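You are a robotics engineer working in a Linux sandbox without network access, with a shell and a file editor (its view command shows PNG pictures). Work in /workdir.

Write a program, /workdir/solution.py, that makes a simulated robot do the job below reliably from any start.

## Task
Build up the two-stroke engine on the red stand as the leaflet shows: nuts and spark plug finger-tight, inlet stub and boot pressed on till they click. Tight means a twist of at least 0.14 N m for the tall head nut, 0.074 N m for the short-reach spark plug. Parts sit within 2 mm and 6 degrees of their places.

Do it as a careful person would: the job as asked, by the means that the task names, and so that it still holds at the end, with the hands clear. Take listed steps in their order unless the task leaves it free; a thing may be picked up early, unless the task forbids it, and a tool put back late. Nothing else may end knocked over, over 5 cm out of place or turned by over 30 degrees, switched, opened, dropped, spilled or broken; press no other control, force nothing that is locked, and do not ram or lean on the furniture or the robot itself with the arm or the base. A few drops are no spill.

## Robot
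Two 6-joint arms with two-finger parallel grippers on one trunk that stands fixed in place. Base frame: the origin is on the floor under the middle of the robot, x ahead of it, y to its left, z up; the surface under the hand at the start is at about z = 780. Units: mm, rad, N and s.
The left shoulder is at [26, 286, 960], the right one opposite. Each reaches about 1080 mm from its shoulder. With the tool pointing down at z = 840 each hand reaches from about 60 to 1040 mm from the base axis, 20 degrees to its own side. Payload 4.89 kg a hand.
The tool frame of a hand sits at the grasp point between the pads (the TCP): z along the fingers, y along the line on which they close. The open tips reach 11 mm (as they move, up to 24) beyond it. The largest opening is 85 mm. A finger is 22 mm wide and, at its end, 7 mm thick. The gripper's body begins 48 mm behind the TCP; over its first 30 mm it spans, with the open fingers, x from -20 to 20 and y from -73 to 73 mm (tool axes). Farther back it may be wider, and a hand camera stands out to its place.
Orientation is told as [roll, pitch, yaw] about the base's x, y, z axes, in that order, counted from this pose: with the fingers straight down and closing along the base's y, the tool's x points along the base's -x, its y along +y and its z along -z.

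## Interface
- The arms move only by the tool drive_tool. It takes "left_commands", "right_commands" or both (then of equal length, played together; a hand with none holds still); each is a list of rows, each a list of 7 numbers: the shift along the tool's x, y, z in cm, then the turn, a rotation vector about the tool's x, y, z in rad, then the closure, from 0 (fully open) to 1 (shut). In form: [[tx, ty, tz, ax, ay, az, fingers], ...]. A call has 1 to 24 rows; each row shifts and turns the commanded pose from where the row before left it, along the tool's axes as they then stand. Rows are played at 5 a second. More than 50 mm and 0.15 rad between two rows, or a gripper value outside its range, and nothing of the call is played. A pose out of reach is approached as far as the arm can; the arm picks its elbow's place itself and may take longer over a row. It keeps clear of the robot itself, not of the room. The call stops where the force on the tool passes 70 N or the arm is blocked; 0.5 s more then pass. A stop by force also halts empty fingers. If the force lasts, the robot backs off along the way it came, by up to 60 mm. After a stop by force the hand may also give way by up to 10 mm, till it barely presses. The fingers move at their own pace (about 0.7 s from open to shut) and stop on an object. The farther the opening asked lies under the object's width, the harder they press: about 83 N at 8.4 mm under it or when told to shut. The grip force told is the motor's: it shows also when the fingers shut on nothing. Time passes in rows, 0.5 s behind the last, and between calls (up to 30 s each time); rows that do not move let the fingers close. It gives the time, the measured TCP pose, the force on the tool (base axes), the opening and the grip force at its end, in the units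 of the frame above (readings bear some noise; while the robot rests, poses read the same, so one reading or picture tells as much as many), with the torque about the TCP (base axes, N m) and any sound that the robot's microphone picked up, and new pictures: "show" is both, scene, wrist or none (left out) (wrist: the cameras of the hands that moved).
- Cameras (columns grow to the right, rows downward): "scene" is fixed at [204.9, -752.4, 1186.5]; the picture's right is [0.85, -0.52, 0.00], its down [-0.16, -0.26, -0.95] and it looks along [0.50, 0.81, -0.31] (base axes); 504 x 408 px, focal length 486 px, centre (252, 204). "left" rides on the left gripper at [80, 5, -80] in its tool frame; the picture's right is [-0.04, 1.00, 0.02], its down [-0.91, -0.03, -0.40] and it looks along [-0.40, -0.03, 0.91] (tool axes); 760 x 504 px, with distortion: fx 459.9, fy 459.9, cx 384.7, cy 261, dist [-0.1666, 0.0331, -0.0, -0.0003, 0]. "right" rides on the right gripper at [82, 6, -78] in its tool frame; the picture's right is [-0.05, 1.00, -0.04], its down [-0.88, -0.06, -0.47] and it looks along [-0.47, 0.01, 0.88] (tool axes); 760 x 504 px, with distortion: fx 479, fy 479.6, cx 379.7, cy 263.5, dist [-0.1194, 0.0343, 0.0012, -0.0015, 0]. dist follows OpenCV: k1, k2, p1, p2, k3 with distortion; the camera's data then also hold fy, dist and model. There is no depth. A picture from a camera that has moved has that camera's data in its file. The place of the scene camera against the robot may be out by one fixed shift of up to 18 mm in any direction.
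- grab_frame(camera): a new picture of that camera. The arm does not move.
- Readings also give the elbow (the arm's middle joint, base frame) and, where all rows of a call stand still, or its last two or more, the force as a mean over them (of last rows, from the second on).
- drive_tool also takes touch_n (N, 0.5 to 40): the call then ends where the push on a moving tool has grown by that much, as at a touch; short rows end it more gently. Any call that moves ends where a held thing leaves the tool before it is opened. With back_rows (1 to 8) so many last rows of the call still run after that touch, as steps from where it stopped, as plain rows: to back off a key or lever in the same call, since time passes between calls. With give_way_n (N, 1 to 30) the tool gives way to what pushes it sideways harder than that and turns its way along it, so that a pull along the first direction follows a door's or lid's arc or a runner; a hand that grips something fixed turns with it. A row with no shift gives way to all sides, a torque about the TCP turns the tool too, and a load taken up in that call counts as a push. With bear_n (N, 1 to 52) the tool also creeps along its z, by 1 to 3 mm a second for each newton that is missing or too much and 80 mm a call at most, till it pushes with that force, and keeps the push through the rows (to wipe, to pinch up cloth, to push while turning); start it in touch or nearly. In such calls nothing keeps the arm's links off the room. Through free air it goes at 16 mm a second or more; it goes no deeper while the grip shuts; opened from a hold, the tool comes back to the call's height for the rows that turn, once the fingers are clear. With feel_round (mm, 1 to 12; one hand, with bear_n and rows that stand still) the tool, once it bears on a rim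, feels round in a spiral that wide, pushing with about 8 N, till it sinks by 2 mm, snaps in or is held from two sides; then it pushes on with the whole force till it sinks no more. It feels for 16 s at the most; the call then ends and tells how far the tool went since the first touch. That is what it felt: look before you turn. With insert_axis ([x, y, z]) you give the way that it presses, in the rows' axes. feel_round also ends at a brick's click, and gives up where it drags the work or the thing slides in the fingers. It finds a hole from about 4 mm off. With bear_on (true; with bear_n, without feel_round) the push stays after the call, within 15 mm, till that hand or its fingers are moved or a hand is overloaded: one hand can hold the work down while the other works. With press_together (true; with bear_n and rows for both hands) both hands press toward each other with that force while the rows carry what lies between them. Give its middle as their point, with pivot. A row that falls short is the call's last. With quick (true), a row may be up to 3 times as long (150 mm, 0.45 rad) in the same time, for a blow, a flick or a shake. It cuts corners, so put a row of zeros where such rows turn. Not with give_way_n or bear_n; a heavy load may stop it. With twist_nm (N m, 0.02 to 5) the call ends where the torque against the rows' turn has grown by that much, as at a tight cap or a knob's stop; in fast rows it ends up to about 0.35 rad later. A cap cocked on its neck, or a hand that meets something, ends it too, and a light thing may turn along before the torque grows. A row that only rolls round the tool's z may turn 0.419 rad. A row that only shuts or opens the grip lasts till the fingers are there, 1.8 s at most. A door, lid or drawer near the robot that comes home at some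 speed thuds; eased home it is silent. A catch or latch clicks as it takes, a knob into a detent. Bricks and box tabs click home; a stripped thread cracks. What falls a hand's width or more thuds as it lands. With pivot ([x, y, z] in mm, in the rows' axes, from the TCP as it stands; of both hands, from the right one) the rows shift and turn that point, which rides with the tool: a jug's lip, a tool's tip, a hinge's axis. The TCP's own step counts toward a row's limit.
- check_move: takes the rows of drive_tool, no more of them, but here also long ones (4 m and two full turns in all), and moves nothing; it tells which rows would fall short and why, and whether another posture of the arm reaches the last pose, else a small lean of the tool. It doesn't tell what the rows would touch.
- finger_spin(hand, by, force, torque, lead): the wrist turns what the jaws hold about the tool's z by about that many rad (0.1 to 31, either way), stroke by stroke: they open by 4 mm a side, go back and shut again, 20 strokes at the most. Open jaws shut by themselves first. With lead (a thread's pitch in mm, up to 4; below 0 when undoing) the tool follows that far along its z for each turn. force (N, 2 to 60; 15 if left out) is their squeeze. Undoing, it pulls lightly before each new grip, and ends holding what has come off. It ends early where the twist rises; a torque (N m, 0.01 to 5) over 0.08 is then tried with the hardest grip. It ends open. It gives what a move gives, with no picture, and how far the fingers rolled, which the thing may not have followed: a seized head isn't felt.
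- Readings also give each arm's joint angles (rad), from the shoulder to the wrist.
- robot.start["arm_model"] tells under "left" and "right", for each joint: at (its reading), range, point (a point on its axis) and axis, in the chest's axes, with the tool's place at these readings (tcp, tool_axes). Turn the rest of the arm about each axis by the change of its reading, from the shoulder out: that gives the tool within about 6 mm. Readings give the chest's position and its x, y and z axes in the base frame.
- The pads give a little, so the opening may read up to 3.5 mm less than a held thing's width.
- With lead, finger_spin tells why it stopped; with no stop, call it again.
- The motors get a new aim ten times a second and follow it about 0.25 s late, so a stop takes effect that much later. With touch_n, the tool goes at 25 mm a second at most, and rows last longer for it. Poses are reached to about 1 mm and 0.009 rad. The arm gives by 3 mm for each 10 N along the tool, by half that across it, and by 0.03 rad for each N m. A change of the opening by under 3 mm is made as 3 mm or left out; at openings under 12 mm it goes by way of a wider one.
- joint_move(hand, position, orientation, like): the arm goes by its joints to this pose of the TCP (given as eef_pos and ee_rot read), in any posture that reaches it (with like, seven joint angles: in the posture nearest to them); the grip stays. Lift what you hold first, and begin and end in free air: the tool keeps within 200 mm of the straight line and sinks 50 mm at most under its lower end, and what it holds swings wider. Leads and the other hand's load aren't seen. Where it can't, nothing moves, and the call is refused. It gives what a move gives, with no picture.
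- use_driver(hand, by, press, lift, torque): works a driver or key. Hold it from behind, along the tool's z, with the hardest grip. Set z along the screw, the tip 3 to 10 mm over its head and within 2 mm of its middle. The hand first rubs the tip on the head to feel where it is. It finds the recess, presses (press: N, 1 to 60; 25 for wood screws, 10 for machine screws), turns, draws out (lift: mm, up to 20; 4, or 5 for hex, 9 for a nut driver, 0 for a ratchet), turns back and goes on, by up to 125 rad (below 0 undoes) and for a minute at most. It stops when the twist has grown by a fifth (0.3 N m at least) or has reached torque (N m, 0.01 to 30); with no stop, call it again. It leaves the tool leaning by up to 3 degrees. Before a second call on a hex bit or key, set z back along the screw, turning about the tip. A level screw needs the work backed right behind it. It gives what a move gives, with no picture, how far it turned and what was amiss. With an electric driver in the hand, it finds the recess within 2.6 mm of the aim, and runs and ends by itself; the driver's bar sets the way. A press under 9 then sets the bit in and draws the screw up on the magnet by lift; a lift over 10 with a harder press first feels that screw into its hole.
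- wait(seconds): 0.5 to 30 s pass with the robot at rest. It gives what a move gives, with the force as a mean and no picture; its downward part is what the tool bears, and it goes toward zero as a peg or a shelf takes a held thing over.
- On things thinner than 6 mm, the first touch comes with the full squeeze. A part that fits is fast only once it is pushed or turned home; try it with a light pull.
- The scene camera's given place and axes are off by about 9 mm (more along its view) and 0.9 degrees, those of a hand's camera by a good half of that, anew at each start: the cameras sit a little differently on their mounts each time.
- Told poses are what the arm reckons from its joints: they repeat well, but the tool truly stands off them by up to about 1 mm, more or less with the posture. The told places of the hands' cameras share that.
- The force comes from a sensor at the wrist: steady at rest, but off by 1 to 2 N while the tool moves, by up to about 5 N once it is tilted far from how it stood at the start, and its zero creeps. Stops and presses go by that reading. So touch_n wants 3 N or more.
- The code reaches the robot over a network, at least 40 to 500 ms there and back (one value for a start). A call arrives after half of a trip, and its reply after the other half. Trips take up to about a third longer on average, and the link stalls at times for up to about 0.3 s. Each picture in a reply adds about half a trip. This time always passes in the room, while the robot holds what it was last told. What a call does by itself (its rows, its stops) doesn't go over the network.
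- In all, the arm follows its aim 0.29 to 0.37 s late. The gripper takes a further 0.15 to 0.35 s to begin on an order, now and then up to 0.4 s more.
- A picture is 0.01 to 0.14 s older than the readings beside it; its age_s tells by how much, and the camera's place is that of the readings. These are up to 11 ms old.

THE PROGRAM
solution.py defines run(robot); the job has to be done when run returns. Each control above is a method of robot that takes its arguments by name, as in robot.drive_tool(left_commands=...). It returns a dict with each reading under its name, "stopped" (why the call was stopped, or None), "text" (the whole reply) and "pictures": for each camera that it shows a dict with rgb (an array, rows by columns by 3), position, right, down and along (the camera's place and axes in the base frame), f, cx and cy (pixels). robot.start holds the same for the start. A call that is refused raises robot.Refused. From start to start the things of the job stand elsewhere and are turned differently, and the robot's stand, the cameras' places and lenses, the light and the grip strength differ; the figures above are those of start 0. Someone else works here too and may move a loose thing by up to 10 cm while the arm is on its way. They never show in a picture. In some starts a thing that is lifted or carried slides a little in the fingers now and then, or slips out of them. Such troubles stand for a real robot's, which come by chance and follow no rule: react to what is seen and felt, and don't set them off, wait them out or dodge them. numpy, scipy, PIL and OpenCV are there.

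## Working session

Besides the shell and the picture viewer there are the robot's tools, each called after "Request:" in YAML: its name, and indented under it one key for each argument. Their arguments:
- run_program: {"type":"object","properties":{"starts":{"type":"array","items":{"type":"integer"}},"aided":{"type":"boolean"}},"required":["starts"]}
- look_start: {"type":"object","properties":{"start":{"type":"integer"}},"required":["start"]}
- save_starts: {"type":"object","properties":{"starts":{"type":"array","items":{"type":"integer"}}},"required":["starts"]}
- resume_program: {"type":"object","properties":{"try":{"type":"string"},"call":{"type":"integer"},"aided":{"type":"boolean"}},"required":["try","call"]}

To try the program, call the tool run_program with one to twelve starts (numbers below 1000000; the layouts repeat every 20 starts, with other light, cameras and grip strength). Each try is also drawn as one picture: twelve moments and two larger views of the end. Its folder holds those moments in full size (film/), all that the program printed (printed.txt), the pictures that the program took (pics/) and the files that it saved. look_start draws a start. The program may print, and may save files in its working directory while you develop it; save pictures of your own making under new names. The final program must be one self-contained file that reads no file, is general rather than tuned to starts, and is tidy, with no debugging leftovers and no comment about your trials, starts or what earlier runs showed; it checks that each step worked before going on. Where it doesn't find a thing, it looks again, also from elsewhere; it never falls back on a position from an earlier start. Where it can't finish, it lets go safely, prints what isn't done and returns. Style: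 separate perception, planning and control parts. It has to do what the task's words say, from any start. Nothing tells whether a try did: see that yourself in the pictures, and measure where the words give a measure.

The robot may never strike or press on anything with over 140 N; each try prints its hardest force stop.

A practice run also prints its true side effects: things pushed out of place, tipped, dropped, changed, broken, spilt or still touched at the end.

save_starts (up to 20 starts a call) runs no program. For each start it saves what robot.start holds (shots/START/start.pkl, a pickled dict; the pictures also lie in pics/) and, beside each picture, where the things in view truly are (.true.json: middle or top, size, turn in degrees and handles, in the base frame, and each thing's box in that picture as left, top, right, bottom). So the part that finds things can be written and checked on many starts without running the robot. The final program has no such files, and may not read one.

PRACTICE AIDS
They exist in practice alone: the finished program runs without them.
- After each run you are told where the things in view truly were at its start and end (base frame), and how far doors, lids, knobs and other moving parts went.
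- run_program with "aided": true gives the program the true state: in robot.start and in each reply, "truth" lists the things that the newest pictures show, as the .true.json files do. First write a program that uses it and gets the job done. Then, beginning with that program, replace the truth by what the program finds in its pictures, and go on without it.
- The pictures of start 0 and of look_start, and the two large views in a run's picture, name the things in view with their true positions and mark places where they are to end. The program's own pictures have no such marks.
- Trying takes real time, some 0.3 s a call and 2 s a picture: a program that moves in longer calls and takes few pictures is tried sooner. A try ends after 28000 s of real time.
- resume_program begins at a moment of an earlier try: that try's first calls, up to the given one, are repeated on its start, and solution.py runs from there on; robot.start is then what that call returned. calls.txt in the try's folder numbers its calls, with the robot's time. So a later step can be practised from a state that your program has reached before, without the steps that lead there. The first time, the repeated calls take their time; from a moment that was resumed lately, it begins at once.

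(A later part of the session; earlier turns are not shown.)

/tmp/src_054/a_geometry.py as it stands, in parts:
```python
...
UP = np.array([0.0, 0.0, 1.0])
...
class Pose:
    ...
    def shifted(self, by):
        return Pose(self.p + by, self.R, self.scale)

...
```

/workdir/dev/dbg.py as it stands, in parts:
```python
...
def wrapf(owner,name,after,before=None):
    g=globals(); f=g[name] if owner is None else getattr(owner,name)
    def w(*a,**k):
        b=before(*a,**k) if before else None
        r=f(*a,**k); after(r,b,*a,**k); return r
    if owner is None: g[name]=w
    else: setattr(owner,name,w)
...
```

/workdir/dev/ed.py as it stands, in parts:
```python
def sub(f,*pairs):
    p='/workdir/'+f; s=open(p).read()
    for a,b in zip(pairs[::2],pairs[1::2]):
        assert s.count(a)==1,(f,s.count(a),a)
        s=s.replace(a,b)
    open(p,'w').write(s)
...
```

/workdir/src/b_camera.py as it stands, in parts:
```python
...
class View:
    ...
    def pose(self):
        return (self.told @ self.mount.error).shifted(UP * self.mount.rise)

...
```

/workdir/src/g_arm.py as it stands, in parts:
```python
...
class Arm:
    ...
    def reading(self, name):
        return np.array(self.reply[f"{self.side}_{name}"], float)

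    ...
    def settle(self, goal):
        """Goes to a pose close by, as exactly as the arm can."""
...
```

```bash
cd /workdir; cat src/i_hands.py
```

```text
# =====================================================================================
# Control: handling the parts
# =====================================================================================

RUBBER = (STUB, BOOT)
STROKE = 5.2                    # turn of the wrist in one stroke
SPIN_GRIPS = {NUT: (13.0, 9.0), PLUG: (12.4, 41.0)}   # width, and height of the fingertips over the part's foot


class Moved(Setback):
    """The thing no longer lies as it did."""


@dataclass
class Load:
    """A thing in the fingers."""
    thing: Thing                # as it lay before
    grasp: Grasp
    origin: Pose                # of the tool, as it was gripped
    width: float                # opening and grip force at that time
    squeeze: float

    @property
    def points(self):
        return self.grasp.held(self.thing.kind.shape.skin)

    @property
    def slid(self):
        """How far it has moved along the pads."""
        return norm((self.grasp.held(self.thing.kind.middle) - self.origin.inverse()(self.thing.middle))[::2])


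class Fitter(Scout):
    def __init__(self, robot):
        super().__init__(robot)
        self.load = None
        self.astray = None      # a thing that has got away, as it was last known
        self.checked = []       # things that seemed to leave no room for the fingers, and have been looked at closely

    def holds_load(self):
        arm, load = self.arm, self.load
        return bool(load) and not arm.emptied and arm.width > load.width - 3.5 and arm.squeeze > np.clip(0.15 * load.squeeze, 0.3, 3)

    def locate(self, kind):
        """Looks for what has got away, and sees to it that a thing of this kind is known."""
        astray, self.astray = self.astray, None
        if astray:
            self.seek(astray.kind, [(astray.middle, 200)])
        if not self.bench.of_kind(kind) and not self.seek(kind, self.haunts(kind)):
            raise Unfinished(f"the {kind.name} is not found")

    def make_sure_of(self, thing):
        if not self.confirm(thing):
            self.astray = thing
            raise Moved(f"the {thing.kind.name} is gone from its place")

    def sight(self, thing, grasp):
        """Takes a last look at the thing from just above it. Returns where to grip it, and how deep that lies."""
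        arm, bench, kind = self.arm, self.bench, thing.kind
        planned, covers = grasp.tool_at(thing.pose), bench.bodies([])
        depth = bench.relief(thing.middle, 1.0).rise(arm_points(arm.linkage, planned, grasp.width), 6)
        hover, arm.asked_width = planned.shifted(UP * (depth + 14)), grasp.opening
        self.go(hover)
        view, before = arm.picture(), copy(thing)
        seen = look_again(thing, view, covers) if shown(thing, [view], covers) > 0.5 else replace(thing, score=0.0)
        if seen.sureness > 0.92:
            thing.pose = seen.pose
        else:
            self.make_sure_of(thing)
        tool = following(planned, before, thing)
        if norm(tool.p - planned.p) > 4 or norm(turn_vector(tool.R.T @ planned.R)) > 0.3:
            raise Moved(f"the {kind.name} has moved")
        if norm(arm.pose.p - hover.p) > 8:
            arm.asked_width = grasp.opening
            self.go(hover)
        return tool, depth

    def take(self, thing, grasp, firmer):
        arm, kind = self.arm, thing.kind
        tool, depth = self.sight(thing, grasp)
        arm.settle(tool.shifted(UP * (depth + 3)))
        for _ in range(3):
            if arm.pose.p[2] > tool.p[2] + 0.5:
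                arm.move(tool, 4.0, touch_n=4)
        if arm.pose.p[2] > tool.p[2] + 2:
            raise Setback(f"the fingers don't get down to the {kind.name}")
        if grasp.grip.scraping:
            arm.press(18)
            arm.grip(grasp.width - 1.3)
        elif kind in SQUEEZE:
            arm.grip(grasp.width - SQUEEZE[kind])
        else:
            arm.grip_lightly(grasp.width, *((4.2, 6.0) if firmer else (1.6, 4.4)))
        if kind in CASTINGS and not (grasp.grip.wall and arm.squeeze > 35):
            arm.grip(grasp.width - 12)  # but strong fingers would wedge in the bore
        if kind in RUBBER:
            arm.drive(arm.still(8))     # it gives at first, and springs back
        self.lift(thing, grasp, depth + 15)

    def lift(self, thing, grasp, by):
        """Lifts the thing on which the fingers have closed."""
        arm, kind = self.arm, thing.kind
        self.bench.loose.remove(thing)
        if arm.squeeze < 0.5 or abs(arm.width - grasp.width) > (7 if kind in RUBBER else 3.2):
            self.astray = thing
            raise Setback(f"the fingers missed the {kind.name}")
        held = rolled_like(kind, arm.pose.inverse() @ thing.pose, grasp.held)
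        held.p[1] = grasp.held.p[1]
        self.load, arm.emptied = Load(thing, replace(grasp, held=held), arm.pose, arm.width, arm.squeeze), False
        arm.rise(by, 8.0)
        self.look_in_hand()

    def make_room(self, kind):
        """Does the next thing that may help when the fingers cannot get at any thing of this kind."""
        bench, things = self.bench, self.bench.of_kind(kind)
        unchecked = [other for other in bench.loose if other not in self.checked
                     and any(norm(other.middle - thing.middle) < kind.height + other.kind.height for thing in things)]
        if bench.nested(kind):
            self.fish_out(bench.nested(kind))
            self.survey_tray()
        elif unchecked:
            self.checked += list(filter(self.confirm, unchecked))
        elif bench.hemmed_in(kind) and not bench.tray_slid:
            self.slide_tray()
            self.survey_tray()
        else:
            print(f"  the fingers cannot get at the {kind.name}")
            for thing in things:
                bench.doubt(thing)

    def fish_out(self, thing):
        """Takes a thing out of the tray's nest, which has room for one finger only, and sets it down in the open."""
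        self.use("right")
        arm, bench, helper = self.arm, self.bench, self.arms["left"]
        self.make_sure_of(thing)
        nest = bench.boards[TRAY].pose @ NEST
        way = nest.R[:, 1] * np.sign((thing.middle - nest.p) @ nest.R[:, 1])
        behind = np.min((thing.skin - nest.p) @ way) - 2
        opening = (NEST_ROOM[1] + NEST_WALL) * nest.scale + 2.5 - behind
        place = nest.p + way * (behind + opening / 2) + UP * tip_reach(opening)
        tool = min((Pose(place, tool_axes(heading(way) + yaw)) for yaw in (ACROSS, -ACROSS)), key=arm.linkage.strain)
        high = tool.shifted(UP * 150)
        poses = arm.linkage.between(arm.linkage.parked, high, 40) + arm.linkage.between(high, tool, 40)
        brace = bracing(bench, helper.linkage, place, way, np.vstack([arm_points(arm.linkage, p, opening) for p in poses]))
        if not brace:
            raise Setback("there is no room to hold the tray down")
        with self.holding_down(helper, brace):
            arm.asked_width = opening
            self.go(high)
            arm.move(tool.shifted(UP * 60))
            slid = bench.follow_nest(arm.picture())
            thing.pose = slid @ thing.pose
            self.drag_up(thing, slid @ tool, slid.R @ way, NEST_DEPTH * nest.scale)
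        spot = bench.free_spots(thing, 1)[0][0]
        rest = resting(thing.kind, thing.pose.R, nest.scale).shifted(spot)
        self.put_down(self.load.origin.shifted(rest.p - thing.pose.p), rest)

    def slide_tray(self):
        """Slides the tray a finger's breadth or two away from the engine."""
        self.use("right")
        bench = self.bench
        way, bench.tray_slid = unit((bench.boards[TRAY].pose.p - bench.engine.p) * FLAT), True
        self.touch_tray(LEANING_TIPS)
        self.arm.press(9, [2 * way] * 15)
        self.arm.rise(25, 5.0)

    @contextmanager
    def holding_down(self, helper, pose):
        """Has the other hand bear down in this pose for the while."""
        arm = self.arm
        try:
            self.use(helper.side)
            self.touch_down(pose)
            helper.press(45, bear_on=True)
            self.arm = arm
            yield
        finally:
            self.arm.rise(110)
            self.use(helper.side)
            helper.rise(20, 2.0)
            self.use(arm.side)

    def drag_up(self, thing, tool, way, depth):
        """With one finger behind the thing and one beyond the wall: drags it up the wall, and closes on it.

        The hand leans a little toward the wall, so that the thing lies along the pad. Near the top it leans back,
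        so that the outer finger is over the wall before the thing can tip."""
        arm, width = self.arm, np.ptp(thing.skin @ way)
        tip = -(UP * tip_reach(arm.width) + way * arm.width / 2) @ tool.R

        def leaning(angle, shift):
            R = turn(np.cross(UP, way) * angle) @ tool.R
            return Pose(arm.pose(tip) + shift - R @ tip, R)

        arm.settle(tool.shifted(UP * (depth + 12)))
        arm.move(tool.shifted(-UP * 3), 3.0, touch_n=6)
        if arm.pose.p[2] > tool.p[2] + 3:
            raise Setback(f"the finger does not get behind the {thing.kind.name}")
        floor = arm.pose(tip)[2]
        arm.move(leaning(0.07, UP * 2.2))
        arm.move(arm.pose.shifted(way * 16), 1.0, touch_n=5)
        arm.move(arm.pose.shifted(way * 3), 2.0)
        arm.rise(floor + depth - 4 - arm.pose(tip)[2], 1.6)
        arm.move(leaning(-0.3, UP * (floor + depth - 3.5 - arm.pose(tip)[2])))
        arm.grip(width - SQUEEZE[thing.kind])
        arm.move(leaning(0.0, way * 6 + UP * 14), 5.0)
        thing.pose = thing.pose.shifted(way * ((arm.pose.p - thing.middle) @ way) + UP * (arm.pose(tip)[2] - floor - 6))
        grip = Grip(max(arm.width, width) / thing.pose.scale, 0, 0, 0, 0, 0)
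        self.lift(thing, Grasp(grip, arm.pose.inverse() @ thing.pose, 0), 20)

    def look_in_hand(self):
        """Sees how the load sits in the fingers now. Returns the picture."""
        arm, load = self.arm, self.load
        if not self.holds_load():
            raise Setback(f"the {load.thing.kind.name} slipped out")
        kind, view, covers = load.thing.kind, arm.picture(), self.bench.covers()
        if kind is not BOOT and shown(Thing(kind, arm.pose @ load.grasp.held), [view], covers) > 0.6:
            seen = in_fingers(kind, load.grasp.held, arm.pose, load.origin.R.T, view, covers)
            if seen.sureness > 0.7:
                load.grasp.held = seen.pose
        return view

    def let_go(self, retreat):
        self.arm.ease()
        self.arm.grip(self.load.grasp.width + 7)
        self.load = None
        self.arm.move(self.arm.pose.shifted(retreat), 25.0)

    def put_down(self, tool, rest):
        """Sets the load down gently with the hand in one pose, so that it comes to rest in the other."""
        arm, load = self.arm, self.load
        self.go(tool.shifted(UP * 32), load.points)
        arm.settle(tool.shifted(UP * 24))
        if not arm.move(tool.shifted(-UP * 12), 4.0, touch_n=4):
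            raise Setback(f"there is nothing to set the {load.thing.kind.name} on")
        self.bench.loose.append(Thing(load.thing.kind, rest, load.thing.kind.sure))
        self.let_go(-45 * tool.axis)

    def put_on(self, step, placing):
        """Carries the load over its seat, lines it up by sight, lowers it and lets go."""
        arm, bench, load = self.arm, self.bench, self.load
        turned = Pose(UP * step.rests, bench.engine.R.T @ placing.part.R)
        meets = (step.meets - step.rests) * bench.engine.scale
        for attempt in range(3):
            self.go(load.grasp.tool_at(bench.seat(step) @ turned).shifted(UP * (meets + 14)), load.points)
            view = self.look_in_hand()
            if (step.pitch or step.snug) and load.slid > 2.5:   # one picture does not place it well enough for so close a fit
                raise Setback(f"the {step.kind.name} has slid in the fingers")
            covers = [(step.kind.shape, arm.pose @ load.grasp.held)]
            bench.follow_engine([view], bench.seat(step)(UP * step.meets), covers, 1.0 if attempt else 0.3)
            home = load.grasp.tool_at(bench.seat(step) @ turned)
            arm.settle(home.shifted(UP * (meets + 2.5)))
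            height = self.lower(step, home, meets, placing.fall)
            if step.kind is WASHER and self.holds_load():
                self.look_in_hand()
                height = (arm.pose @ load.grasp.held).p[2] - bench.seat(step).p[2]
            if not self.holds_load():
                raise Setback(f"the {step.kind.name} slipped out")
            if height < max(min(meets - 1.8, placing.fall + 5), 1.6):
                return self.let_go(UP * (meets - height + 25))
            arm.rise(meets + 8 - height, 8.0)
        raise Setback(f"the {step.kind.name} does not go on")

    def lower(self, step, home, meets, fall):
        """Lowers the load toward the tool's home pose, feeling past what is in the way. Returns the height left."""
        arm = self.arm

        def height():
            return arm.pose.p[2] - home.p[2]

        for _ in range(12):
            entering = height() > meets - 4
            end = max(fall - 1, meets - 6) if entering else fall - 1
            stopped = arm.rise(end - height(), 2.0 if entering else 5.0, touch_n=4.5)
            before = height()
            if before < max(fall + 1, min(fall + 3, meets - 2.5)) or "blocked" in (stopped or "") or not self.holds_load():
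                break
            if stopped:
                arm.press(8)
                if height() > before - 1:
                    arm.press(8, feel_round=3.5)
                if height() > before - 1 and before < meets - 5:
                    arm.press(25)
                if height() > before - 1:
                    break
        if step.kind is BASE_GASKET:
            arm.rise(1.5)
            arm.jiggle(1.3)     # its corners tend to catch on the dowels
        elif step.pushed and fall < 1 and height() < 5 and self.holds_load():
            arm.press(step.pushed)
        return height()

    def press_on(self, step, height):
        """Presses the part home with the fingertips, from this height over its seat."""
        arm, seat = self.arm, self.bench.seat(step)
        grasp = Planner(self.bench, step, arm.linkage).pressing()
        if not grasp:
            raise Setback(f"there is no room to press on the {step.kind.name}")
        tool = grasp.tool_at(seat)
        above = max(height, step.meets - step.kind.height) * seat.scale + 6
        arm.asked_width = grasp.width
        self.go(tool.shifted(UP * (above + 4)))
        arm.settle(tool.shifted(UP * above))
        arm.move(tool.shifted(-UP * 3), 5.0, touch_n=5)
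        for force in (20, 38, 52) if step.clicks else (step.pushed or 8,):
            if not (step.clicks and arm.clicked) and arm.pose.p[2] > tool.p[2] - 6:
                arm.press(force)
        if step.clicks and not arm.clicked and arm.pose.p[2] > tool.p[2] - 6:
            arm.move(tool.shifted(-UP * 19), 2.0)
        if step.kind is WASHER:     # the fingers may have slid down round it
            arm.ease()
            arm.grip(arm.width + 5)
        self.go(tool.shifted(UP * (above + 10)))
        if step.clicks and not arm.clicked:
            raise Setback(f"the {step.kind.name} did not click")

    def push_home(self, step, height):
        """Takes the part by its top, at this height over its seat, and pushes it down in two goes."""
        for arm in self.by_preference():
            grasp = Planner(self.bench, step, arm.linkage).pressing((8, 4))
            if grasp:
                break
        else:
            raise Setback(f"there is no room to take hold of the {step.kind.name}")
        if arm is not self.arm:
            self.use(arm.side)
            self.inspect(step, True)    # each hand sees the engine a little differently
        tool, arm.asked_width = grasp.tool_at(self.bench.seat(step)), grasp.opening
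        self.go(tool.shifted(UP * (height + 24)))
        arm.settle(tool.shifted(UP * (height + 16)))
        for force in (14, 30):
            if arm.move(tool.shifted(UP * max(height, 2.0)), 4.0, touch_n=6):
                raise Setback(f"the fingers don't get round the {step.kind.name}")
            arm.grip(grasp.width - SQUEEZE[step.kind])
            arm.press(force)
            height = arm.pose.p[2] - tool.p[2]
            arm.ease()
            arm.grip(grasp.opening)
        arm.rise(step.meets + 15)

    def screw_home(self, step, height):
        """Runs the part down its thread from this height over its seat, and tightens it."""
        arm, seat = self.arm, self.bench.seat(step)
        width, tips, height = np.multiply([*SPIN_GRIPS[step.kind], height], seat.scale)
        place = seat.p + UP * (tips + tip_reach(width))
        wound_back = Pose(place, arm.linkage.neutral(place, -UP)[0] @ turn_z(-STROKE / 2))
        arm.asked_width = width + 8
        self.go(wound_back.shifted(UP * (height + step.kind.height - tips + 12)))
        arm.settle(wound_back.shifted(UP * (height + step.kind.height - tips + 5)))
        if arm.move(wound_back.shifted(UP * height), 4.0, touch_n=6):
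            raise Setback(f"the fingers don't get round the {step.kind.name}")
        for _ in range(14):
            arm.settle(wound_back.shifted(UP * height))
            arm.grip(width - 5)
            if arm.squeeze < 3:
                raise Setback(f"the {step.kind.name} is not on its thread")
            snug = arm.roll(STROKE, step.pitch, twist_nm=0.12)
            arm.grip(width + 7)
            turned = arm.linkage.roll(arm.pose) + STROKE / 2
            height = max(0.0, height - step.pitch * turned / (2 * np.pi))
            arm.roll(STROKE / 2 - turned if snug else -turned)
            if snug and arm.tighten(step.pitch, step.torque):
                return arm.rise(step.kind.height - tips + 15)
            if snug:
                arm.roll(-STROKE / 2 - arm.linkage.roll(arm.pose))
        raise Setback(f"the {step.kind.name} does not get tight")

    def free_hand(self):
        """After a setback: lifts the hand clear, and puts back what it still holds."""
        arm = self.arm
        if self.holds_load():
            with suppress(Setback):
                arm.rise(15, 8.0)
                return self.put_down(self.load.origin, self.load.thing.pose)
        if self.load:
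            self.astray, self.load = Thing(self.load.thing.kind, arm.pose @ self.load.grasp.held), None
        arm.grip(arm.width + 8)
        arm.rise(25, 10.0)
```

```bash
cd /workdir; for a in "305 2" "307 2" "311 3" "301 2" "311 2"; do set -- $a; echo "== $a"; awk -v s=$2 '/^STEP/{p=($2==s)} p' runs/054_start$1/printed.txt | awk '/lower aim/{q=1} q' | cut -c1-110; done; grep -n "DOWEL" src/f_steps.py src/c_shapes.py | cut -c1-200
```

```text
== 305 2
    lower aim [-0.4  0.3] left 2.9 meets 96.6 fall 0.0
      326 to6 d[  0.2   0.2 -13.5] F[-1.2  0.8  0.2] Tz0.01 w16.8/0  
      329 be14 d[-0.1 -0.2 -2.2] F[-2.9 -1.1 13. ] Tz-0.04 w9.2/69  
      333 to6 d[ 0.6 -0.7 -1.5] F[-1.4  1.2  1.3] Tz-0.01 w18.2/0  
      337 be30 d[-0.2  0.3 -0.2] F[-6.3 -4.7 30.8] Tz-0.02 w9.2/70  
    follow 0.70 [-0.09  0.23 -0.  ] 0.13
    seat #37 0.72 [-0.    0.01  2.01] y-0.8 t0.2
      364 to6 d[  0.3   0.3 -15.4] F[-1.1  1.2 -0.1] Tz-0.01 w17.2/0  
      368 be14 d[-0.1  0.2  0. ] F[-3.9 -1.2 13.9] Tz-0.03 w9.2/70  
      372 to6 d[-0.1  0.1 -4.1] F[-1.1  0.8 -0.4] Tz0.00 w18.2/0  
      375 be30 d[-0.3  0.3 -0.4] F[-6.9 -4.  29.9] Tz-0.01 w9.2/70  
    follow 0.77 [ 0.22  0.06 -0.  ] -0.11
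    seat #39 0.71 [-0.26  0.02  0.71] y-0.8 t0.2
dowel: on
== 307 2
    lower aim [-0.11  1.17] left 2.7 meets 100.8 fall 0.0
      321 to6 d[ -0.7   0.  -13.5] F[-0.2  0.  -0.3] Tz0.01 w17.3/0  
      324 be14 d[-0.2 -0.2 -0.9] F[-1.4 -2.4 12.7] Tz-0.03 w9.6/47  
      328 to6 d[ 0.2  0.  -3.3] F[-0.1  0.4  1.4] Tz-0.01 w17.5/0  
      332 be30 d[-0.2  0.  -0.1] F[-5.7 -5.  30. ] Tz0.04 w9.6/51  
    follow 0.68 [-0.55  0.03  0.  ] 0.02
    seat #40 0.72 [-0.23 -0.05  1.9 ] y1.6 t0.1
      354 to6 d[  0.   -0.4 -16.6] F[ 0.4  0.2 -0.8] Tz-0.03 w18.0/0  
      357 be14 d[-0.1  0.  -0.5] F[-0.9 -2.2 12.6] Tz-0.05 w9.6/46  
      361 to6 d[ 0.1  0.  -3.7] F[ 0.6 -0.3  0. ] Tz-0.01 w17.5/0  
      364 be30 d[-0.3  0.1 -0.1] F[-2.8 -5.6 29.4] Tz0.02 w10.1/56  
    follow 0.70 [0.24 0.07 0.  ] -0.06
    seat #42 0.66 [ 0.18 -0.29  0.84] y2.8 t0.2
dowel: on
== 311 3
    lower aim [0.34 0.02] left 2.4 meets 98.6 fall 0.0
      449 to6 d[  0.3   0.1 -14.5] F[-0.1  0.2 -0.5] Tz0.00 w16.1/0  
      452 be14 d[ 0.1 -0.2 -0.4] F[-3.3 -1.1 13.1] Tz0.04 w9.6/78  
      456 to6 d[ 0.1 -0.2 -1.2] F[-0.7  0.1  3.4] Tz-0.01 w17.7/0  
      460 be30 d[ 0.   0.  -0.1] F[-8.2 -3.9 29.6] Tz0.07 w9.6/79  
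    follow 0.72 [ 0.25 -0.96 -0.  ] -0.22
    seat #46 0.62 [-0.21  0.26  2.  ] y0.5 t0.0
      483 to6 d[ -0.5  -0.5 -16.4] F[ 0.1 -0.6 -0.4] Tz-0.04 w17.7/0  
      487 be14 d[ 0.1 -0.1 -0.1] F[-2.5 -0.7 13.5] Tz-0.02 w9.6/79  
      490 to6 d[-0.7  0.6 -3.1] F[ 0.8  0.1 -0.5] Tz0.02 w18.0/0  
      494 be30 d[ 0.1 -0.1 -0.4] F[-5.5 -1.6 29.9] Tz0.04 w9.6/78  
    follow 0.74 [-0.13  0.1  -0.  ] -0.06
    seat #48 0.66 [ 0.1  -0.16  1.  ] y0.6 t0.1
dowel: on
== 301 2
    lower aim [-0.17 -0.2 ] left 1.3 meets 97.0 fall 0.0
      297 to6 d[ -0.1  -0.5 -14. ] F[ 1.9 -0.4  2.8] Tz-0.07 w16.0/0  
      300 be14 d[-0.2  0.  -0.1] F[ 1.6 -0.3 14.8] Tz-0.05 w9.2/92  
      304 to6 d[-0.1  0.  -1.7] F[ 2.1 -0.9  2.1] Tz-0.03 w17.6/0  
      307 be30 d[-0.4  0.  -0.1] F[-0.5 -5.2 29.6] Tz-0.08 w9.2/92  
    follow 0.75 [-0.25 -0.07 -0.  ] -0.05
    seat #37 0.74 [ 0.09 -0.15  1.3 ] y-0.9 t0.1
dowel: on
== 311 2
    lower aim [0.08 0.01] left 1.2 meets 98.6 fall 0.0
      365 to6 d[ -0.3  -0.3 -12.8] F[ 0.2 -1.3  2.4] Tz0.10 w16.1/0  
      369 be14 d[-0.1  0.1 -0.1] F[-1.1 -2.2 12.6] Tz0.13 w9.6/79  
      372 to6 d[ 0.1  0.  -3.3] F[ 0.2 -1.4  2.3] Tz0.10 w18.0/0  
      376 be30 d[-0.4  0.1 -0.2] F[-4.1 -6.1 30.6] Tz0.10 w9.6/79  
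    follow 0.76 [-0.34 -0.07 -0.  ] 0.04
    seat #41 0.60 [-0.19 -0.2   1.37] y-1.0 t0.1
dowel: on
src/f_steps.py:25:    *[Step(DOWEL, (x, y, 87), 103, may_fall=90, snug=True) for x, y in STUDS[:2]],
src/f_steps.py:75:    DOWEL: grips(9.9, [0.5], [10.5, 11.5], [2.5], [4, 7]) + grips(9.9, [0], [9, 12], [3], [0, 7], 1.0)
src/f_steps.py:96:SQUEEZE = {STUB: 4.5, BOOT: 5, HEAD_GASKET: 3, BARREL: 4.5, HEAD: 4.5, REED: 7, DOWEL: 8, WASHER: 7, NUT: 8, PLUG: 8}
src/f_steps.py:100:    DOWEL: grips(9.9, [0.5, 0.7], [13], [2.5], [4, 0]),
src/c_shapes.py:263:DOWEL = Kind("dowel", tube_shape(9.7, 6.4, 14, 1.2), BRASS, 2.5, 0.48, 0, (0, 90))
src/c_shapes.py:274:REVERSIBLE = (DOWEL, WASHER, *GASKETS)
```

```bash
cd /workdir; sed -n 1,36p src/f_steps.py
```

```text
# =====================================================================================
# Planning: the leaflet's steps, and how to take each part to its seat
# =====================================================================================

@dataclass(eq=False)
class Step:
    """One part to be put on. Heights are those of the part's foot over its seat."""
    kind: Kind
    seat: tuple                 # in the engine's frame
    meets: float                # height at which it meets the stud, spigot or hole that guides it
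    rests: float = 0.0          # height at which it stays till it is pressed or turned home
    may_fall: float = 0.0       # how far it may slide down by itself, where the fingers can't follow
    slack: float = 3.0          # height at which it may seem to stand when it has been pressed down again
    pushed: float = 0.0         # force with which it is pushed onto its seat before the fingers let go
    on: Kind = CRANKCASE        # the part that centres it
    pitch: float = 0.0          # of its thread
    torque: float = 0.0         # N m; well over the least that counts as tight
    clicks: bool = False
    snug: bool = False          # whether it has to be taken again by its top and pushed the last of the way


STEPS = [
    Step(REED, (INLET[0], 0, 55), 25, may_fall=16, pushed=8),
    Step(STUB, (INLET[0], 0, 84), 11, rests=1.3, on=REED, clicks=True),
    *[Step(DOWEL, (x, y, 87), 103, may_fall=90, snug=True) for x, y in STUDS[:2]],
    Step(BASE_GASKET, (0, 0, 92), 98, may_fall=40, slack=10),
    Step(BARREL, (0, 0, 80.2), 96.8, pushed=15),
    Step(HEAD_GASKET, (0, 0, 159.2), 30.8, may_fall=12),
    Step(HEAD, (0, 0, 160.4), 29.6),
    *[Step(WASHER, (x, y, 178.4), 11.6, may_fall=9.0) for x, y in STUDS],
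    *[Step(NUT, (x, y, 180), 10, rests=5.4, pitch=1.0, torque=0.26) for x, y in STUDS],
    Step(PLUG, (0, 0, 161.3), 10.3, rests=7.4, on=HEAD, pitch=1.25, torque=0.16),
    Step(BOOT, (0, 0, 197.4), 24.9, rests=1.5, on=PLUG, clicks=True),
]
```

```bash
cd /workdir; sed -n 96,112p src/f_steps.py; grep -n "def pressing" -A22 src/f_steps.py; for d in runs/036_*; do echo == $d; grep -v "^      " $d/printed.txt | grep -i -E "dowel|variant|truth|TRUE" | cut -c1-150 | head -12; done | head -70
```

```text
SQUEEZE = {STUB: 4.5, BOOT: 5, HEAD_GASKET: 3, BARREL: 4.5, HEAD: 4.5, REED: 7, DOWEL: 8, WASHER: 7, NUT: 8, PLUG: 8}
PRESSES = {                     # where the fingertips go on a part's top to press it down
    REED: grips(12, [0], [40], [0]),
    STUB: grips(20, [0], [32], [0]),
    DOWEL: grips(9.9, [0.5, 0.7], [13], [2.5], [4, 0]),
    BASE_GASKET: grips(52, [0, 0.3], [1.2], [0], sides=4),
    BARREL: grips(44, [0, 0.3], [79], [0], sides=4),
    HEAD_GASKET: grips(46, [0, 0.3], [1.2], [0], sides=4),
    HEAD: grips(46, [0, 0.3], [23.6], [0], sides=4),
    WASHER: grips(7.5, [0], [1.6], [0]),
    BOOT: grips(0, [0], [44], [0]),
}
FLAT_TIPS, LEANING_TIPS = grips(0, [0], [0], [0], sides=12), grips(0, [0.3, 0.55], [5.5], [0], sides=12)
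CRAMP = {7: 0.0, 4: 0.3, 2.5: 0.8, 1.5: 2.0, 0.5: 5.0, 0: 9.0, -1.5: 20.0}   # cost of having so many mm to spare


@dataclass
285:    def pressing(self, gaps=(0,)):
286-        """How to put the fingertips on the seated part; None if there is no room for that."""
287-        part = Thing(self.step.kind, self.bench.seat(self.step).shifted(UP * 2))
288-        options = (with_room(grasp, part, self.linkage, self.relief, gaps) for grasp in grasps(part, PRESSES[part.kind]))
289-        return cheapest(filter(None, options))
290-
291-    def placing(self, grasp):
292-        return cheapest(placings(grasp, self.seats, self.step.may_fall * self.bench.engine.scale, self.linkage, self.relief))
293-
294-    def direct(self, thing, relief):
295-        """The best way to take the thing straight to its seat."""
296-        best = Transfer()
297-        for grasp in self.ranked(thing, grasps(thing, GRIPS[thing.kind])):
298-            key = (grasp.grip, tuple(grasp.held.R[0].round(2)) if thing.kind.folds else None)
299-            if grasp.cost >= best.cost:
300-                break
301-            if key not in self._placings:
302-                self._placings[key] = not grasp.grip.scraping and self.placing(grasp)
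303-            placing = self._placings[key]
304-            grasp = placing and grasp.cost + placing.cost < best.cost and with_room(grasp, thing, self.linkage, relief)
305-            if grasp and grasp.cost + placing.cost < best.cost:
306-                best = Transfer(grasp.cost + placing.cost, thing, grasp)
307-        return replace(best, placing=self.placing(best.grasp)) if best.grasp else best
== runs/036_start140
STEP 2 dowel t 49 call 23 real 236
dowel: on
STEP 3 dowel t 142 call 73 real 347
dowel: on
== runs/036_start205
STEP 2 dowel t 47 call 23 real 230
dowel: on
STEP 3 dowel t 142 call 74 real 347
dowel: on
== runs/036_start207
STEP 2 dowel t 46 call 23 real 192
dowel: on
STEP 3 dowel t 140 call 73 real 311
  the dowel slipped out
dowel: on
== runs/036_start209
STEP 2 dowel t 46 call 23 real 212
dowel: on
STEP 3 dowel t 151 call 77 real 348
  the dowel slipped out
dowel: on
== runs/036_start210
STEP 2 dowel t 54 call 23 real 235
  the dowel is gone from its place
dowel: on
STEP 3 dowel t 200 call 85 real 470
  the dowel slipped out
dowel: on
== runs/036_start211
STEP 2 dowel t 48 call 23 real 216
dowel: on
STEP 3 dowel t 151 call 76 real 353
  the dowel slipped out
dowel: on
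== runs/036_start216
STEP 2 dowel t 54 call 23 real 177
dowel: on
STEP 3 dowel t 189 call 75 real 366
    plan DETOUR dowel [ 763. -191.  798.] 5.1/2.4 a0.00 h9 p3 s-7 open 8.0 fall 0.0
dowel: on
== runs/036_start218
STEP 2 dowel t 46 call 23 real 230
dowel: on
STEP 3 dowel t 148 call 74 real 359
dowel: on
```

```bash
cd /workdir; grep -n "STEP [234] " runs/054_start305/printed.txt; sed -n 150,175p runs/054_start319/calls.txt | cut -c1-200; cat dev/x8.py | head -40; cat dev/x2.py; cat mk.sh
```

```text
50:STEP 2 dowel t 287 call 111 real 780
73:STEP 3 dowel t 388 call 166 real 886
94:STEP 4 base gasket t 492 call 213 real 1010
150 334.1 s drive_tool
151 335.8 s drive_tool
152 336.9 s drive_tool
153 338.9 s drive_tool
154 340.6 s drive_tool
155 343.4 s drive_tool
156 344.4 s drive_tool
157 345.3 s drive_tool
158 346.9 s drive_tool
159 348.4 s drive_tool
160 350.3 s drive_tool
161 351.2 s drive_tool
162 353.0 s drive_tool
163 354.0 s drive_tool
164 355.5 s drive_tool
165 357.3 s drive_tool
166 358.2 s drive_tool
167 360.2 s drive_tool
168 362.0 s drive_tool
169 364.4 s drive_tool
170 364.5 s grab_frame
171 369.0 s drive_tool
172 369.2 s grab_frame
173 375.8 s drive_tool
174 376.0 s grab_frame
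175 377.1 s drive_tool

def run(robot):
    robot.start['arm_model']=MODEL
    robot.start['pictures']={'left':robot.grab_frame(camera='left')['pictures']['left']}
    STATE.update(calls=0)
    a=Arm(robot,'left'); p0=a.pose
    def tell(tag,pic=False):
        s=''
        if pic:
            r=robot.grab_frame(camera='left'); s=[(x['centre'],x['tilt'],x['yaw'],x['foot_top_z']) for x in r['truth'] if 'green' in x['name']]
        print(tag,((a.pose.p-p0.p)@p0.R).round(1),'F',(a.reading('force')@p0.R).round(1),'w%.1f/%.1f'%(a.width,a.squeeze),s)
    print(p0.p,p0.R)
    a.drive(a.still(4)); tell('start',1)
    g=Pose(p0.p-25.5*p0.R[:,1]-UP*1,p0.R@turn_z(np.pi/2))
    a.rise(20); a.move(g.shifted(UP*20)); a.settle(g.shifted(UP*8)); a.move(g,4.0,touch_n=4); tell('down',1)
    a.grip(71.5); tell('grip',1)
    for k in range(4):
        a.drive(a.steps([UP*0.75]*4)+a.still(2)); tell('up',1)
    a.rise(60,8.0); tell('up',1)
    a.drive(a.still(24)); tell('wait',1)
STOP_AT=99
#!/bin/bash
# mk.sh            -> the final program;  mk.sh dev/x.py ... -> library + helpers + experiment
cd /workdir
if [ $# = 0 ]; then cat src/*.py > solution.py; else cat src/*.py dev/dbg.py "$@" > solution.py; fi
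python3 -m py_compile solution.py
```

```bash
cd /workdir; grep -l RESUME dev/*.py dev/*.sh; cat > dev/rs.py <<'EOF'
import sys,pickle,numpy as np
L=pickle.load(open('/workdir/runs/%s/log.pkl'%sys.argv[1],'rb')); R=L['states'][int(sys.argv[2])]
def lit(x):
    if isinstance(x,dict): return {k:lit(v) for k,v in x.items()}
    if isinstance(x,(list,tuple)): return [lit(v) for v in x]
    return x.tolist() if isinstance(x,(np.ndarray,np.generic)) else x
open('/workdir/dev/xr.py','w').write('\nRESUME=%r\nSTOP_AT=%s\n'%(lit(R),sys.argv[3])); print('call',R['call'])
EOF
python3 dev/rs.py 054_start305 2 4
cat > dev/x9.py <<'EOF'

def _ph(f,st,h): STATE['v']=True
def _ph2(r,b,f,st,h): STATE['v']=False
wrapf(Fitter,'push_home',_ph2,_ph)
def _dv(r,b,a,rows,**k):
    if STATE.get('v'): print('   V z %.2f dz %.2f F%s w%.1f/%.0f asked dz %.1f'%(a.pose.p[2],a.pose.p[2]-b[2],a.reading('force'),a.width,a.squeeze,(a.pose.R@np.sum(np.array(rows)[:,:3],0)*10)[2]),k.get('bear_n',''),a.reply['text'][:260].replace('\n',' | ') if k.get('bear_n')==30 else '')
wrapf(Arm,'drive',_dv,lambda a,*x,**k:a.pose.p)
wrapf(Bench,'on_seat',lambda *a:print('   TRUE',[(x['centre'],x['foot_top_z']) for x in STATE.get('truth') or [] if 'dowel' in x['name'] and x['centre'][2]>840]))
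EOF
./mk.sh dev/xr.py dev/x9.py
```

```text
dev/dbg.py
call 111
```

Request:
resume_program:
  try: "054_start305"
  call: 111
  aided: true

```text
refused: try: one of 043_start291, 044_start291, 045_start291, 046_start291, 047_start291, 048_start291, 049_start291, 050_start291, 051_start291, 052_start291, 053_start291, 054_start319
```

```bash
cd /workdir; python3 dev/rs.py 054_start319 2 4; ./mk.sh dev/xr.py dev/x9.py
```

```text
call 127
```

Request:
resume_program:
  try: "054_start319"
  call: 127
  aided: true

```text
start 319: the program ran to its end; ended at 460 s after 87 calls; force stops 0; side effects: none; picture: runs/056_start319/film.png
truly, at the start (base frame, mm): reed valve block middle [720.0, -310.0, 814.0], turned 9.0 degrees; green base gasket middle [481.0, 125.0, 807.0], turned -74.0 degrees; finned cylinder barrel middle [586.0, 135.0, 832.0], turned 45.0 degrees; copper head gasket middle [449.0, 242.0, 807.0], turned 97.0 degrees; cylinder head middle [585.0, 286.0, 814.0], turned 118.0 degrees; hollow dowel middle [770.0, -361.0, 800.0], turned 105.0 degrees; head washer middle [545.0, -287.0, 803.0], turned -88.0 degrees; hollow dowel middle [633.0, -369.0, 800.0], turned 46.0 degrees; head washer middle [552.0, -329.0, 803.0], turned 105.0 degrees; head washer middle [558.0, -372.0, 803.0], turned -88.0 degrees; head washer middle [565.0, -414.0, 803.0], turned 110.0 degrees; rubber inlet stub middle [672.0, -316.0, 809.0], turned -71.0 degrees; tall head nut middle [641.0, -405.0, 800.0], turned -111.0 degrees; tall head nut middle [783.0, -437.0, 800.0], turned 175.0 degrees; tall head nut middle [548.0, -440.0, 800.0], turned -67.0 degrees; tall head nut middle [535.0, -266.0, 800.0], turned -153.0 degrees
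truly, at the end (base frame, mm): reed valve block middle [744.0, -116.0, 858.0], turned 147.0 degrees; green base gasket middle [481.0, 125.0, 807.0], turned -74.0 degrees; finned cylinder barrel middle [586.0, 135.0, 832.0], turned 45.0 degrees; copper head gasket middle [449.0, 242.0, 807.0], turned 97.0 degrees; cylinder head middle [585.0, 286.0, 814.0], turned 118.0 degrees; hollow dowel middle [646.0, -84.0, 877.0], turned 115.0 degrees; head washer middle [545.0, -287.0, 803.0], turned -88.0 degrees; hollow dowel middle [722.0, -69.0, 877.0], turned -129.0 degrees; head washer middle [552.0, -329.0, 803.0], turned 105.0 degrees; head washer middle [558.0, -372.0, 803.0], turned -88.0 degrees; head washer middle [565.0, -414.0, 803.0], turned 110.0 degrees; rubber inlet stub middle [744.0, -116.0, 882.0], turned -89.0 degrees; tall head nut middle [638.0, -405.0, 800.0], turned 165.0 degrees; tall head nut middle [782.0, -440.0, 800.0], turned -102.0 degrees; tall head nut middle [545.0, -442.0, 800.0], turned -151.0 degrees; tall head nut middle [533.0, -263.0, 800.0], turned 122.0 degrees
                                                                                                                                                                                                                                                                                                                                                                                                                                                                                                                                                                                                                                                                                                                                                                                                                                                                                                                                                                                                                                                                                                                                                                                                                                                                                                                                   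                                                                                                                                                                                                                                                                                                                                                                                                                                                                                                                                                                                                                                                                                                                                                                                                                                                                                                                                                                                                                                                                                                                                                                                                                                   
END real 217 step 4 dev stop
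```

```bash
cd /workdir; grep -E "^   V|TRUE|seat #|lower aim|STEP" runs/056_start319/printed.txt | cut -c1-420
```

```text
STEP 2 dowel t 299 call 129 real 2
    lower aim [-0.54 -0.48] left 0.7 meets 100.0 fall 0.0
   V z 926.00 dz -94.30 F[-0.3 -2.7 -0.7] w16.3/0 asked dz -94.7  
   V z 917.60 dz -8.40 F[-0.5 -2.6  0.3] w16.3/0 asked dz -8.4  
   V z 917.80 dz 0.20 F[-0.8 -2.5 -0.9] w16.3/0 asked dz 0.0  
   V z 917.90 dz 0.10 F[-0.9 -2.3 -0.3] w16.3/0 asked dz -0.2  
   V z 916.90 dz -1.00 F[-1.6 -1.6 -0.3] w16.3/0 asked dz -0.3  
   V z 903.60 dz -13.30 F[-1.  -2.5 -0.3] w16.3/0 asked dz -13.3  
   V z 903.70 dz 0.10 F[-1.  -0.4 -0.6] w9.6/69 asked dz 0.0  
   V z 903.60 dz -0.10 F[-3.  -2.1 13.4] w9.6/69 asked dz 0.0 14 
   V z 903.60 dz 0.00 F[-1.9 -1.9  9.9] w9.6/69 asked dz 2.7  
   V z 903.50 dz -0.10 F[-0.8 -2.1 -0.6] w18.1/0 asked dz 0.0  
   V z 899.50 dz -4.00 F[-1.8 -2.8  0.6] w18.1/0 asked dz 0.1  
   V z 899.60 dz 0.10 F[-0.7 -3.   2.3] w9.6/69 asked dz 0.0  
   V z 899.50 dz -0.10 F[-4.2 -5.3 29.2] w9.6/69 asked dz 0.0 30 time_s: 372.1 | left_eef_pos: [329.2, 482.6, 1250.5] | left_ee_rot: [0.002, -0.002, -0.002] | left_force: [0.4, 0.2, -0.3] | left_mean force: [0.33, 0.32, -0.33] | left_wrist_torque: [-0.03, 0.05, 0.01] | left_width: 85.1 | left_finger_force: 0.1 | left_joint angles: [-0.731,
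   V z 899.60 dz 0.10 F[-2.1 -3.5 18.2] w9.6/69 asked dz 5.8  
   V z 899.60 dz 0.00 F[-0.8 -2.2 -0.5] w17.0/0 asked dz 0.0  
   V z 1008.10 dz 108.50 F[-1.8 -2.  -0.8] w17.0/0 asked dz 118.0  
    seat #4 0.75 [-0.14 -0.27  0.43] y-1.2 t0.1
   TRUE [([646.0, -84.0, 877.0], [870.0, 884.0])]
STEP 3 dowel t 384 call 174 real 128
    lower aim [-0.07 -0.07] left 16.9 meets 100.0 fall 17.3
   V z 923.50 dz -100.60 F[ 0.3  1.1 -0.5] w16.3/0 asked dz -100.4  
   V z 915.80 dz -7.70 F[ 0.3  1.1 -0.5] w16.3/0 asked dz -7.8  
   V z 916.00 dz 0.20 F[ 0.5  0.6 -0.8] w16.3/0 asked dz -0.1  
   V z 901.00 dz -15.00 F[ 0.2  0.7 -0.4] w16.3/0 asked dz -14.3  
   V z 901.10 dz 0.10 F[-0.4  1.9 -0.9] w9.6/69 asked dz 0.0  
   V z 899.70 dz -1.40 F[-2.7  0.4 14.2] w9.6/69 asked dz 0.0 14 
   V z 899.70 dz 0.00 F[-1.4  0.9  7.7] w9.6/69 asked dz 2.8  
   V z 899.70 dz 0.00 F[ 0.2  0.8 -0.5] w18.1/0 asked dz 0.0  
   V z 899.70 dz 0.00 F[-0.3  0.5  3. ] w18.1/0 asked dz 2.0  
   V z 899.90 dz 0.20 F[-0.3  0.3  5.2] w9.6/69 asked dz 0.0  
   V z 899.70 dz -0.20 F[-2.   0.5 30.3] w9.6/69 asked dz 0.0 30 time_s: 435.3 | left_eef_pos: [329.5, 482.7, 1250.6] | left_ee_rot: [0.002, -0.002, -0.002] | left_force: [0.3, 0.0, -0.5] | left_mean force: [0.26, 0.03, -0.67] | left_wrist_torque: [-0.01, 0.07, -0.02] | left_width: 85.1 | left_finger_force: 0.1 | left_joint angles: [-0.731
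   V z 899.70 dz 0.00 F[ 0.   1.  14.5] w9.6/68 asked dz 6.1  
   V z 899.80 dz 0.10 F[-0.3  1.4 -0.5] w18.1/0 asked dz 0.0  
   V z 1010.30 dz 110.50 F[ 0.6  0.5 -1.1] w18.1/0 asked dz 118.0  
    seat #9 0.73 [ 0.22 -0.15  0.59] y-0.7 t0.2
   TRUE [([646.0, -84.0, 877.0], [870.0, 884.0]), ([722.0, -69.0, 877.0], [870.0, 884.0])]
STEP 4 base gasket t 452 call 211 real 212
```

```bash
cd /workdir; cat > /tmp/e2.py <<'EOF'
import sys; sys.path.insert(0,'dev')
from ed import *
sub('src/i_hands.py','''        arm.settle(tool.shifted(UP * (height + 16)))
        for force in (14, 30):
''','''        for force in (14, 30):
            arm.settle(tool.shifted(UP * (height + 16)))
''')
EOF
python3 /tmp/e2.py
python3 dev/rs.py 054_start319 2 6; sed -i "s/^STOP_AT=/RESUME['rise']=-2.7\nSTOP_AT=/" dev/xr.py; sed -i "s/,a.reply\['text'\]\[:260\].*else '')/)/" dev/x9.py; ./mk.sh dev/xr.py dev/x9.py; cd dev; python3 t54.py 2>&1 | tail -5
```

```text
call 127
21.1487641612747 [641.79 -86.84 848.03]
1 False 13
1 True 2
8.20207644424556e-14
1.5000000000004547 [ 0.  -0.   1.5] [-0.  0. -1.] [ 0.    0.   46.23]
```

Request:
resume_program:
  try: "054_start319"
  call: 127
  aided: true

```text
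start 319: the program ran to its end; ended at 627 s after 180 calls; force stops 0; side effects: none; picture: runs/057_start319/film.png
truly, at the start (base frame, mm): reed valve block middle [720.0, -310.0, 814.0], turned 9.0 degrees; green base gasket middle [481.0, 125.0, 807.0], turned -74.0 degrees; finned cylinder barrel middle [586.0, 135.0, 832.0], turned 45.0 degrees; copper head gasket middle [449.0, 242.0, 807.0], turned 97.0 degrees; cylinder head middle [585.0, 286.0, 814.0], turned 118.0 degrees; hollow dowel middle [770.0, -361.0, 800.0], turned 105.0 degrees; head washer middle [545.0, -287.0, 803.0], turned -88.0 degrees; hollow dowel middle [633.0, -369.0, 800.0], turned 46.0 degrees; head washer middle [552.0, -329.0, 803.0], turned 105.0 degrees; head washer middle [558.0, -372.0, 803.0], turned -88.0 degrees; head washer middle [565.0, -414.0, 803.0], turned 110.0 degrees; rubber inlet stub middle [672.0, -316.0, 809.0], turned -71.0 degrees; tall head nut middle [641.0, -405.0, 800.0], turned -111.0 degrees; tall head nut middle [783.0, -437.0, 800.0], turned 175.0 degrees; tall head nut middle [548.0, -440.0, 800.0], turned -67.0 degrees; tall head nut middle [535.0, -266.0, 800.0], turned -153.0 degrees
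truly, at the end (base frame, mm): reed valve block middle [744.0, -116.0, 858.0], turned 147.0 degrees; finned cylinder barrel middle [681.0, -81.0, 901.0], turned -33.0 degrees; copper head gasket middle [449.0, 242.0, 807.0], turned 97.0 degrees; cylinder head middle [585.0, 286.0, 814.0], turned 118.0 degrees; head washer middle [545.0, -287.0, 803.0], turned -88.0 degrees; head washer middle [552.0, -329.0, 803.0], turned 105.0 degrees; head washer middle [558.0, -372.0, 803.0], turned -88.0 degrees; head washer middle [565.0, -414.0, 803.0], turned 110.0 degrees; rubber inlet stub middle [744.0, -116.0, 882.0], turned -89.0 degrees; tall head nut middle [638.0, -405.0, 800.0], turned 165.0 degrees; tall head nut middle [782.0, -440.0, 800.0], turned -102.0 degrees; tall head nut middle [545.0, -442.0, 800.0], turned -151.0 degrees; tall head nut middle [533.0, -263.0, 800.0], turned 122.0 degrees; short-reach spark plug middle [592.0, -261.0, 804.0], turned 56.0 degrees; spark plug boot middle [624.0, -311.0, 804.0], turned 155.0 degrees
                                                                                                                                                                                                                                                                                                                                                                                                                                                                                                                                                                                                                                                                                                                                                                                                                                                                                                                                                                                                                                                                                                                                                                                                                                                                                                                                                                                           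                                                                                                                                                                                                                                                                                                                                                                                                                                                                                                                                                                                                                                                                                                                                                                                                                                                                                                                                                                                                                                                                                                                                                                           
END real 415 step 6 dev stop
```

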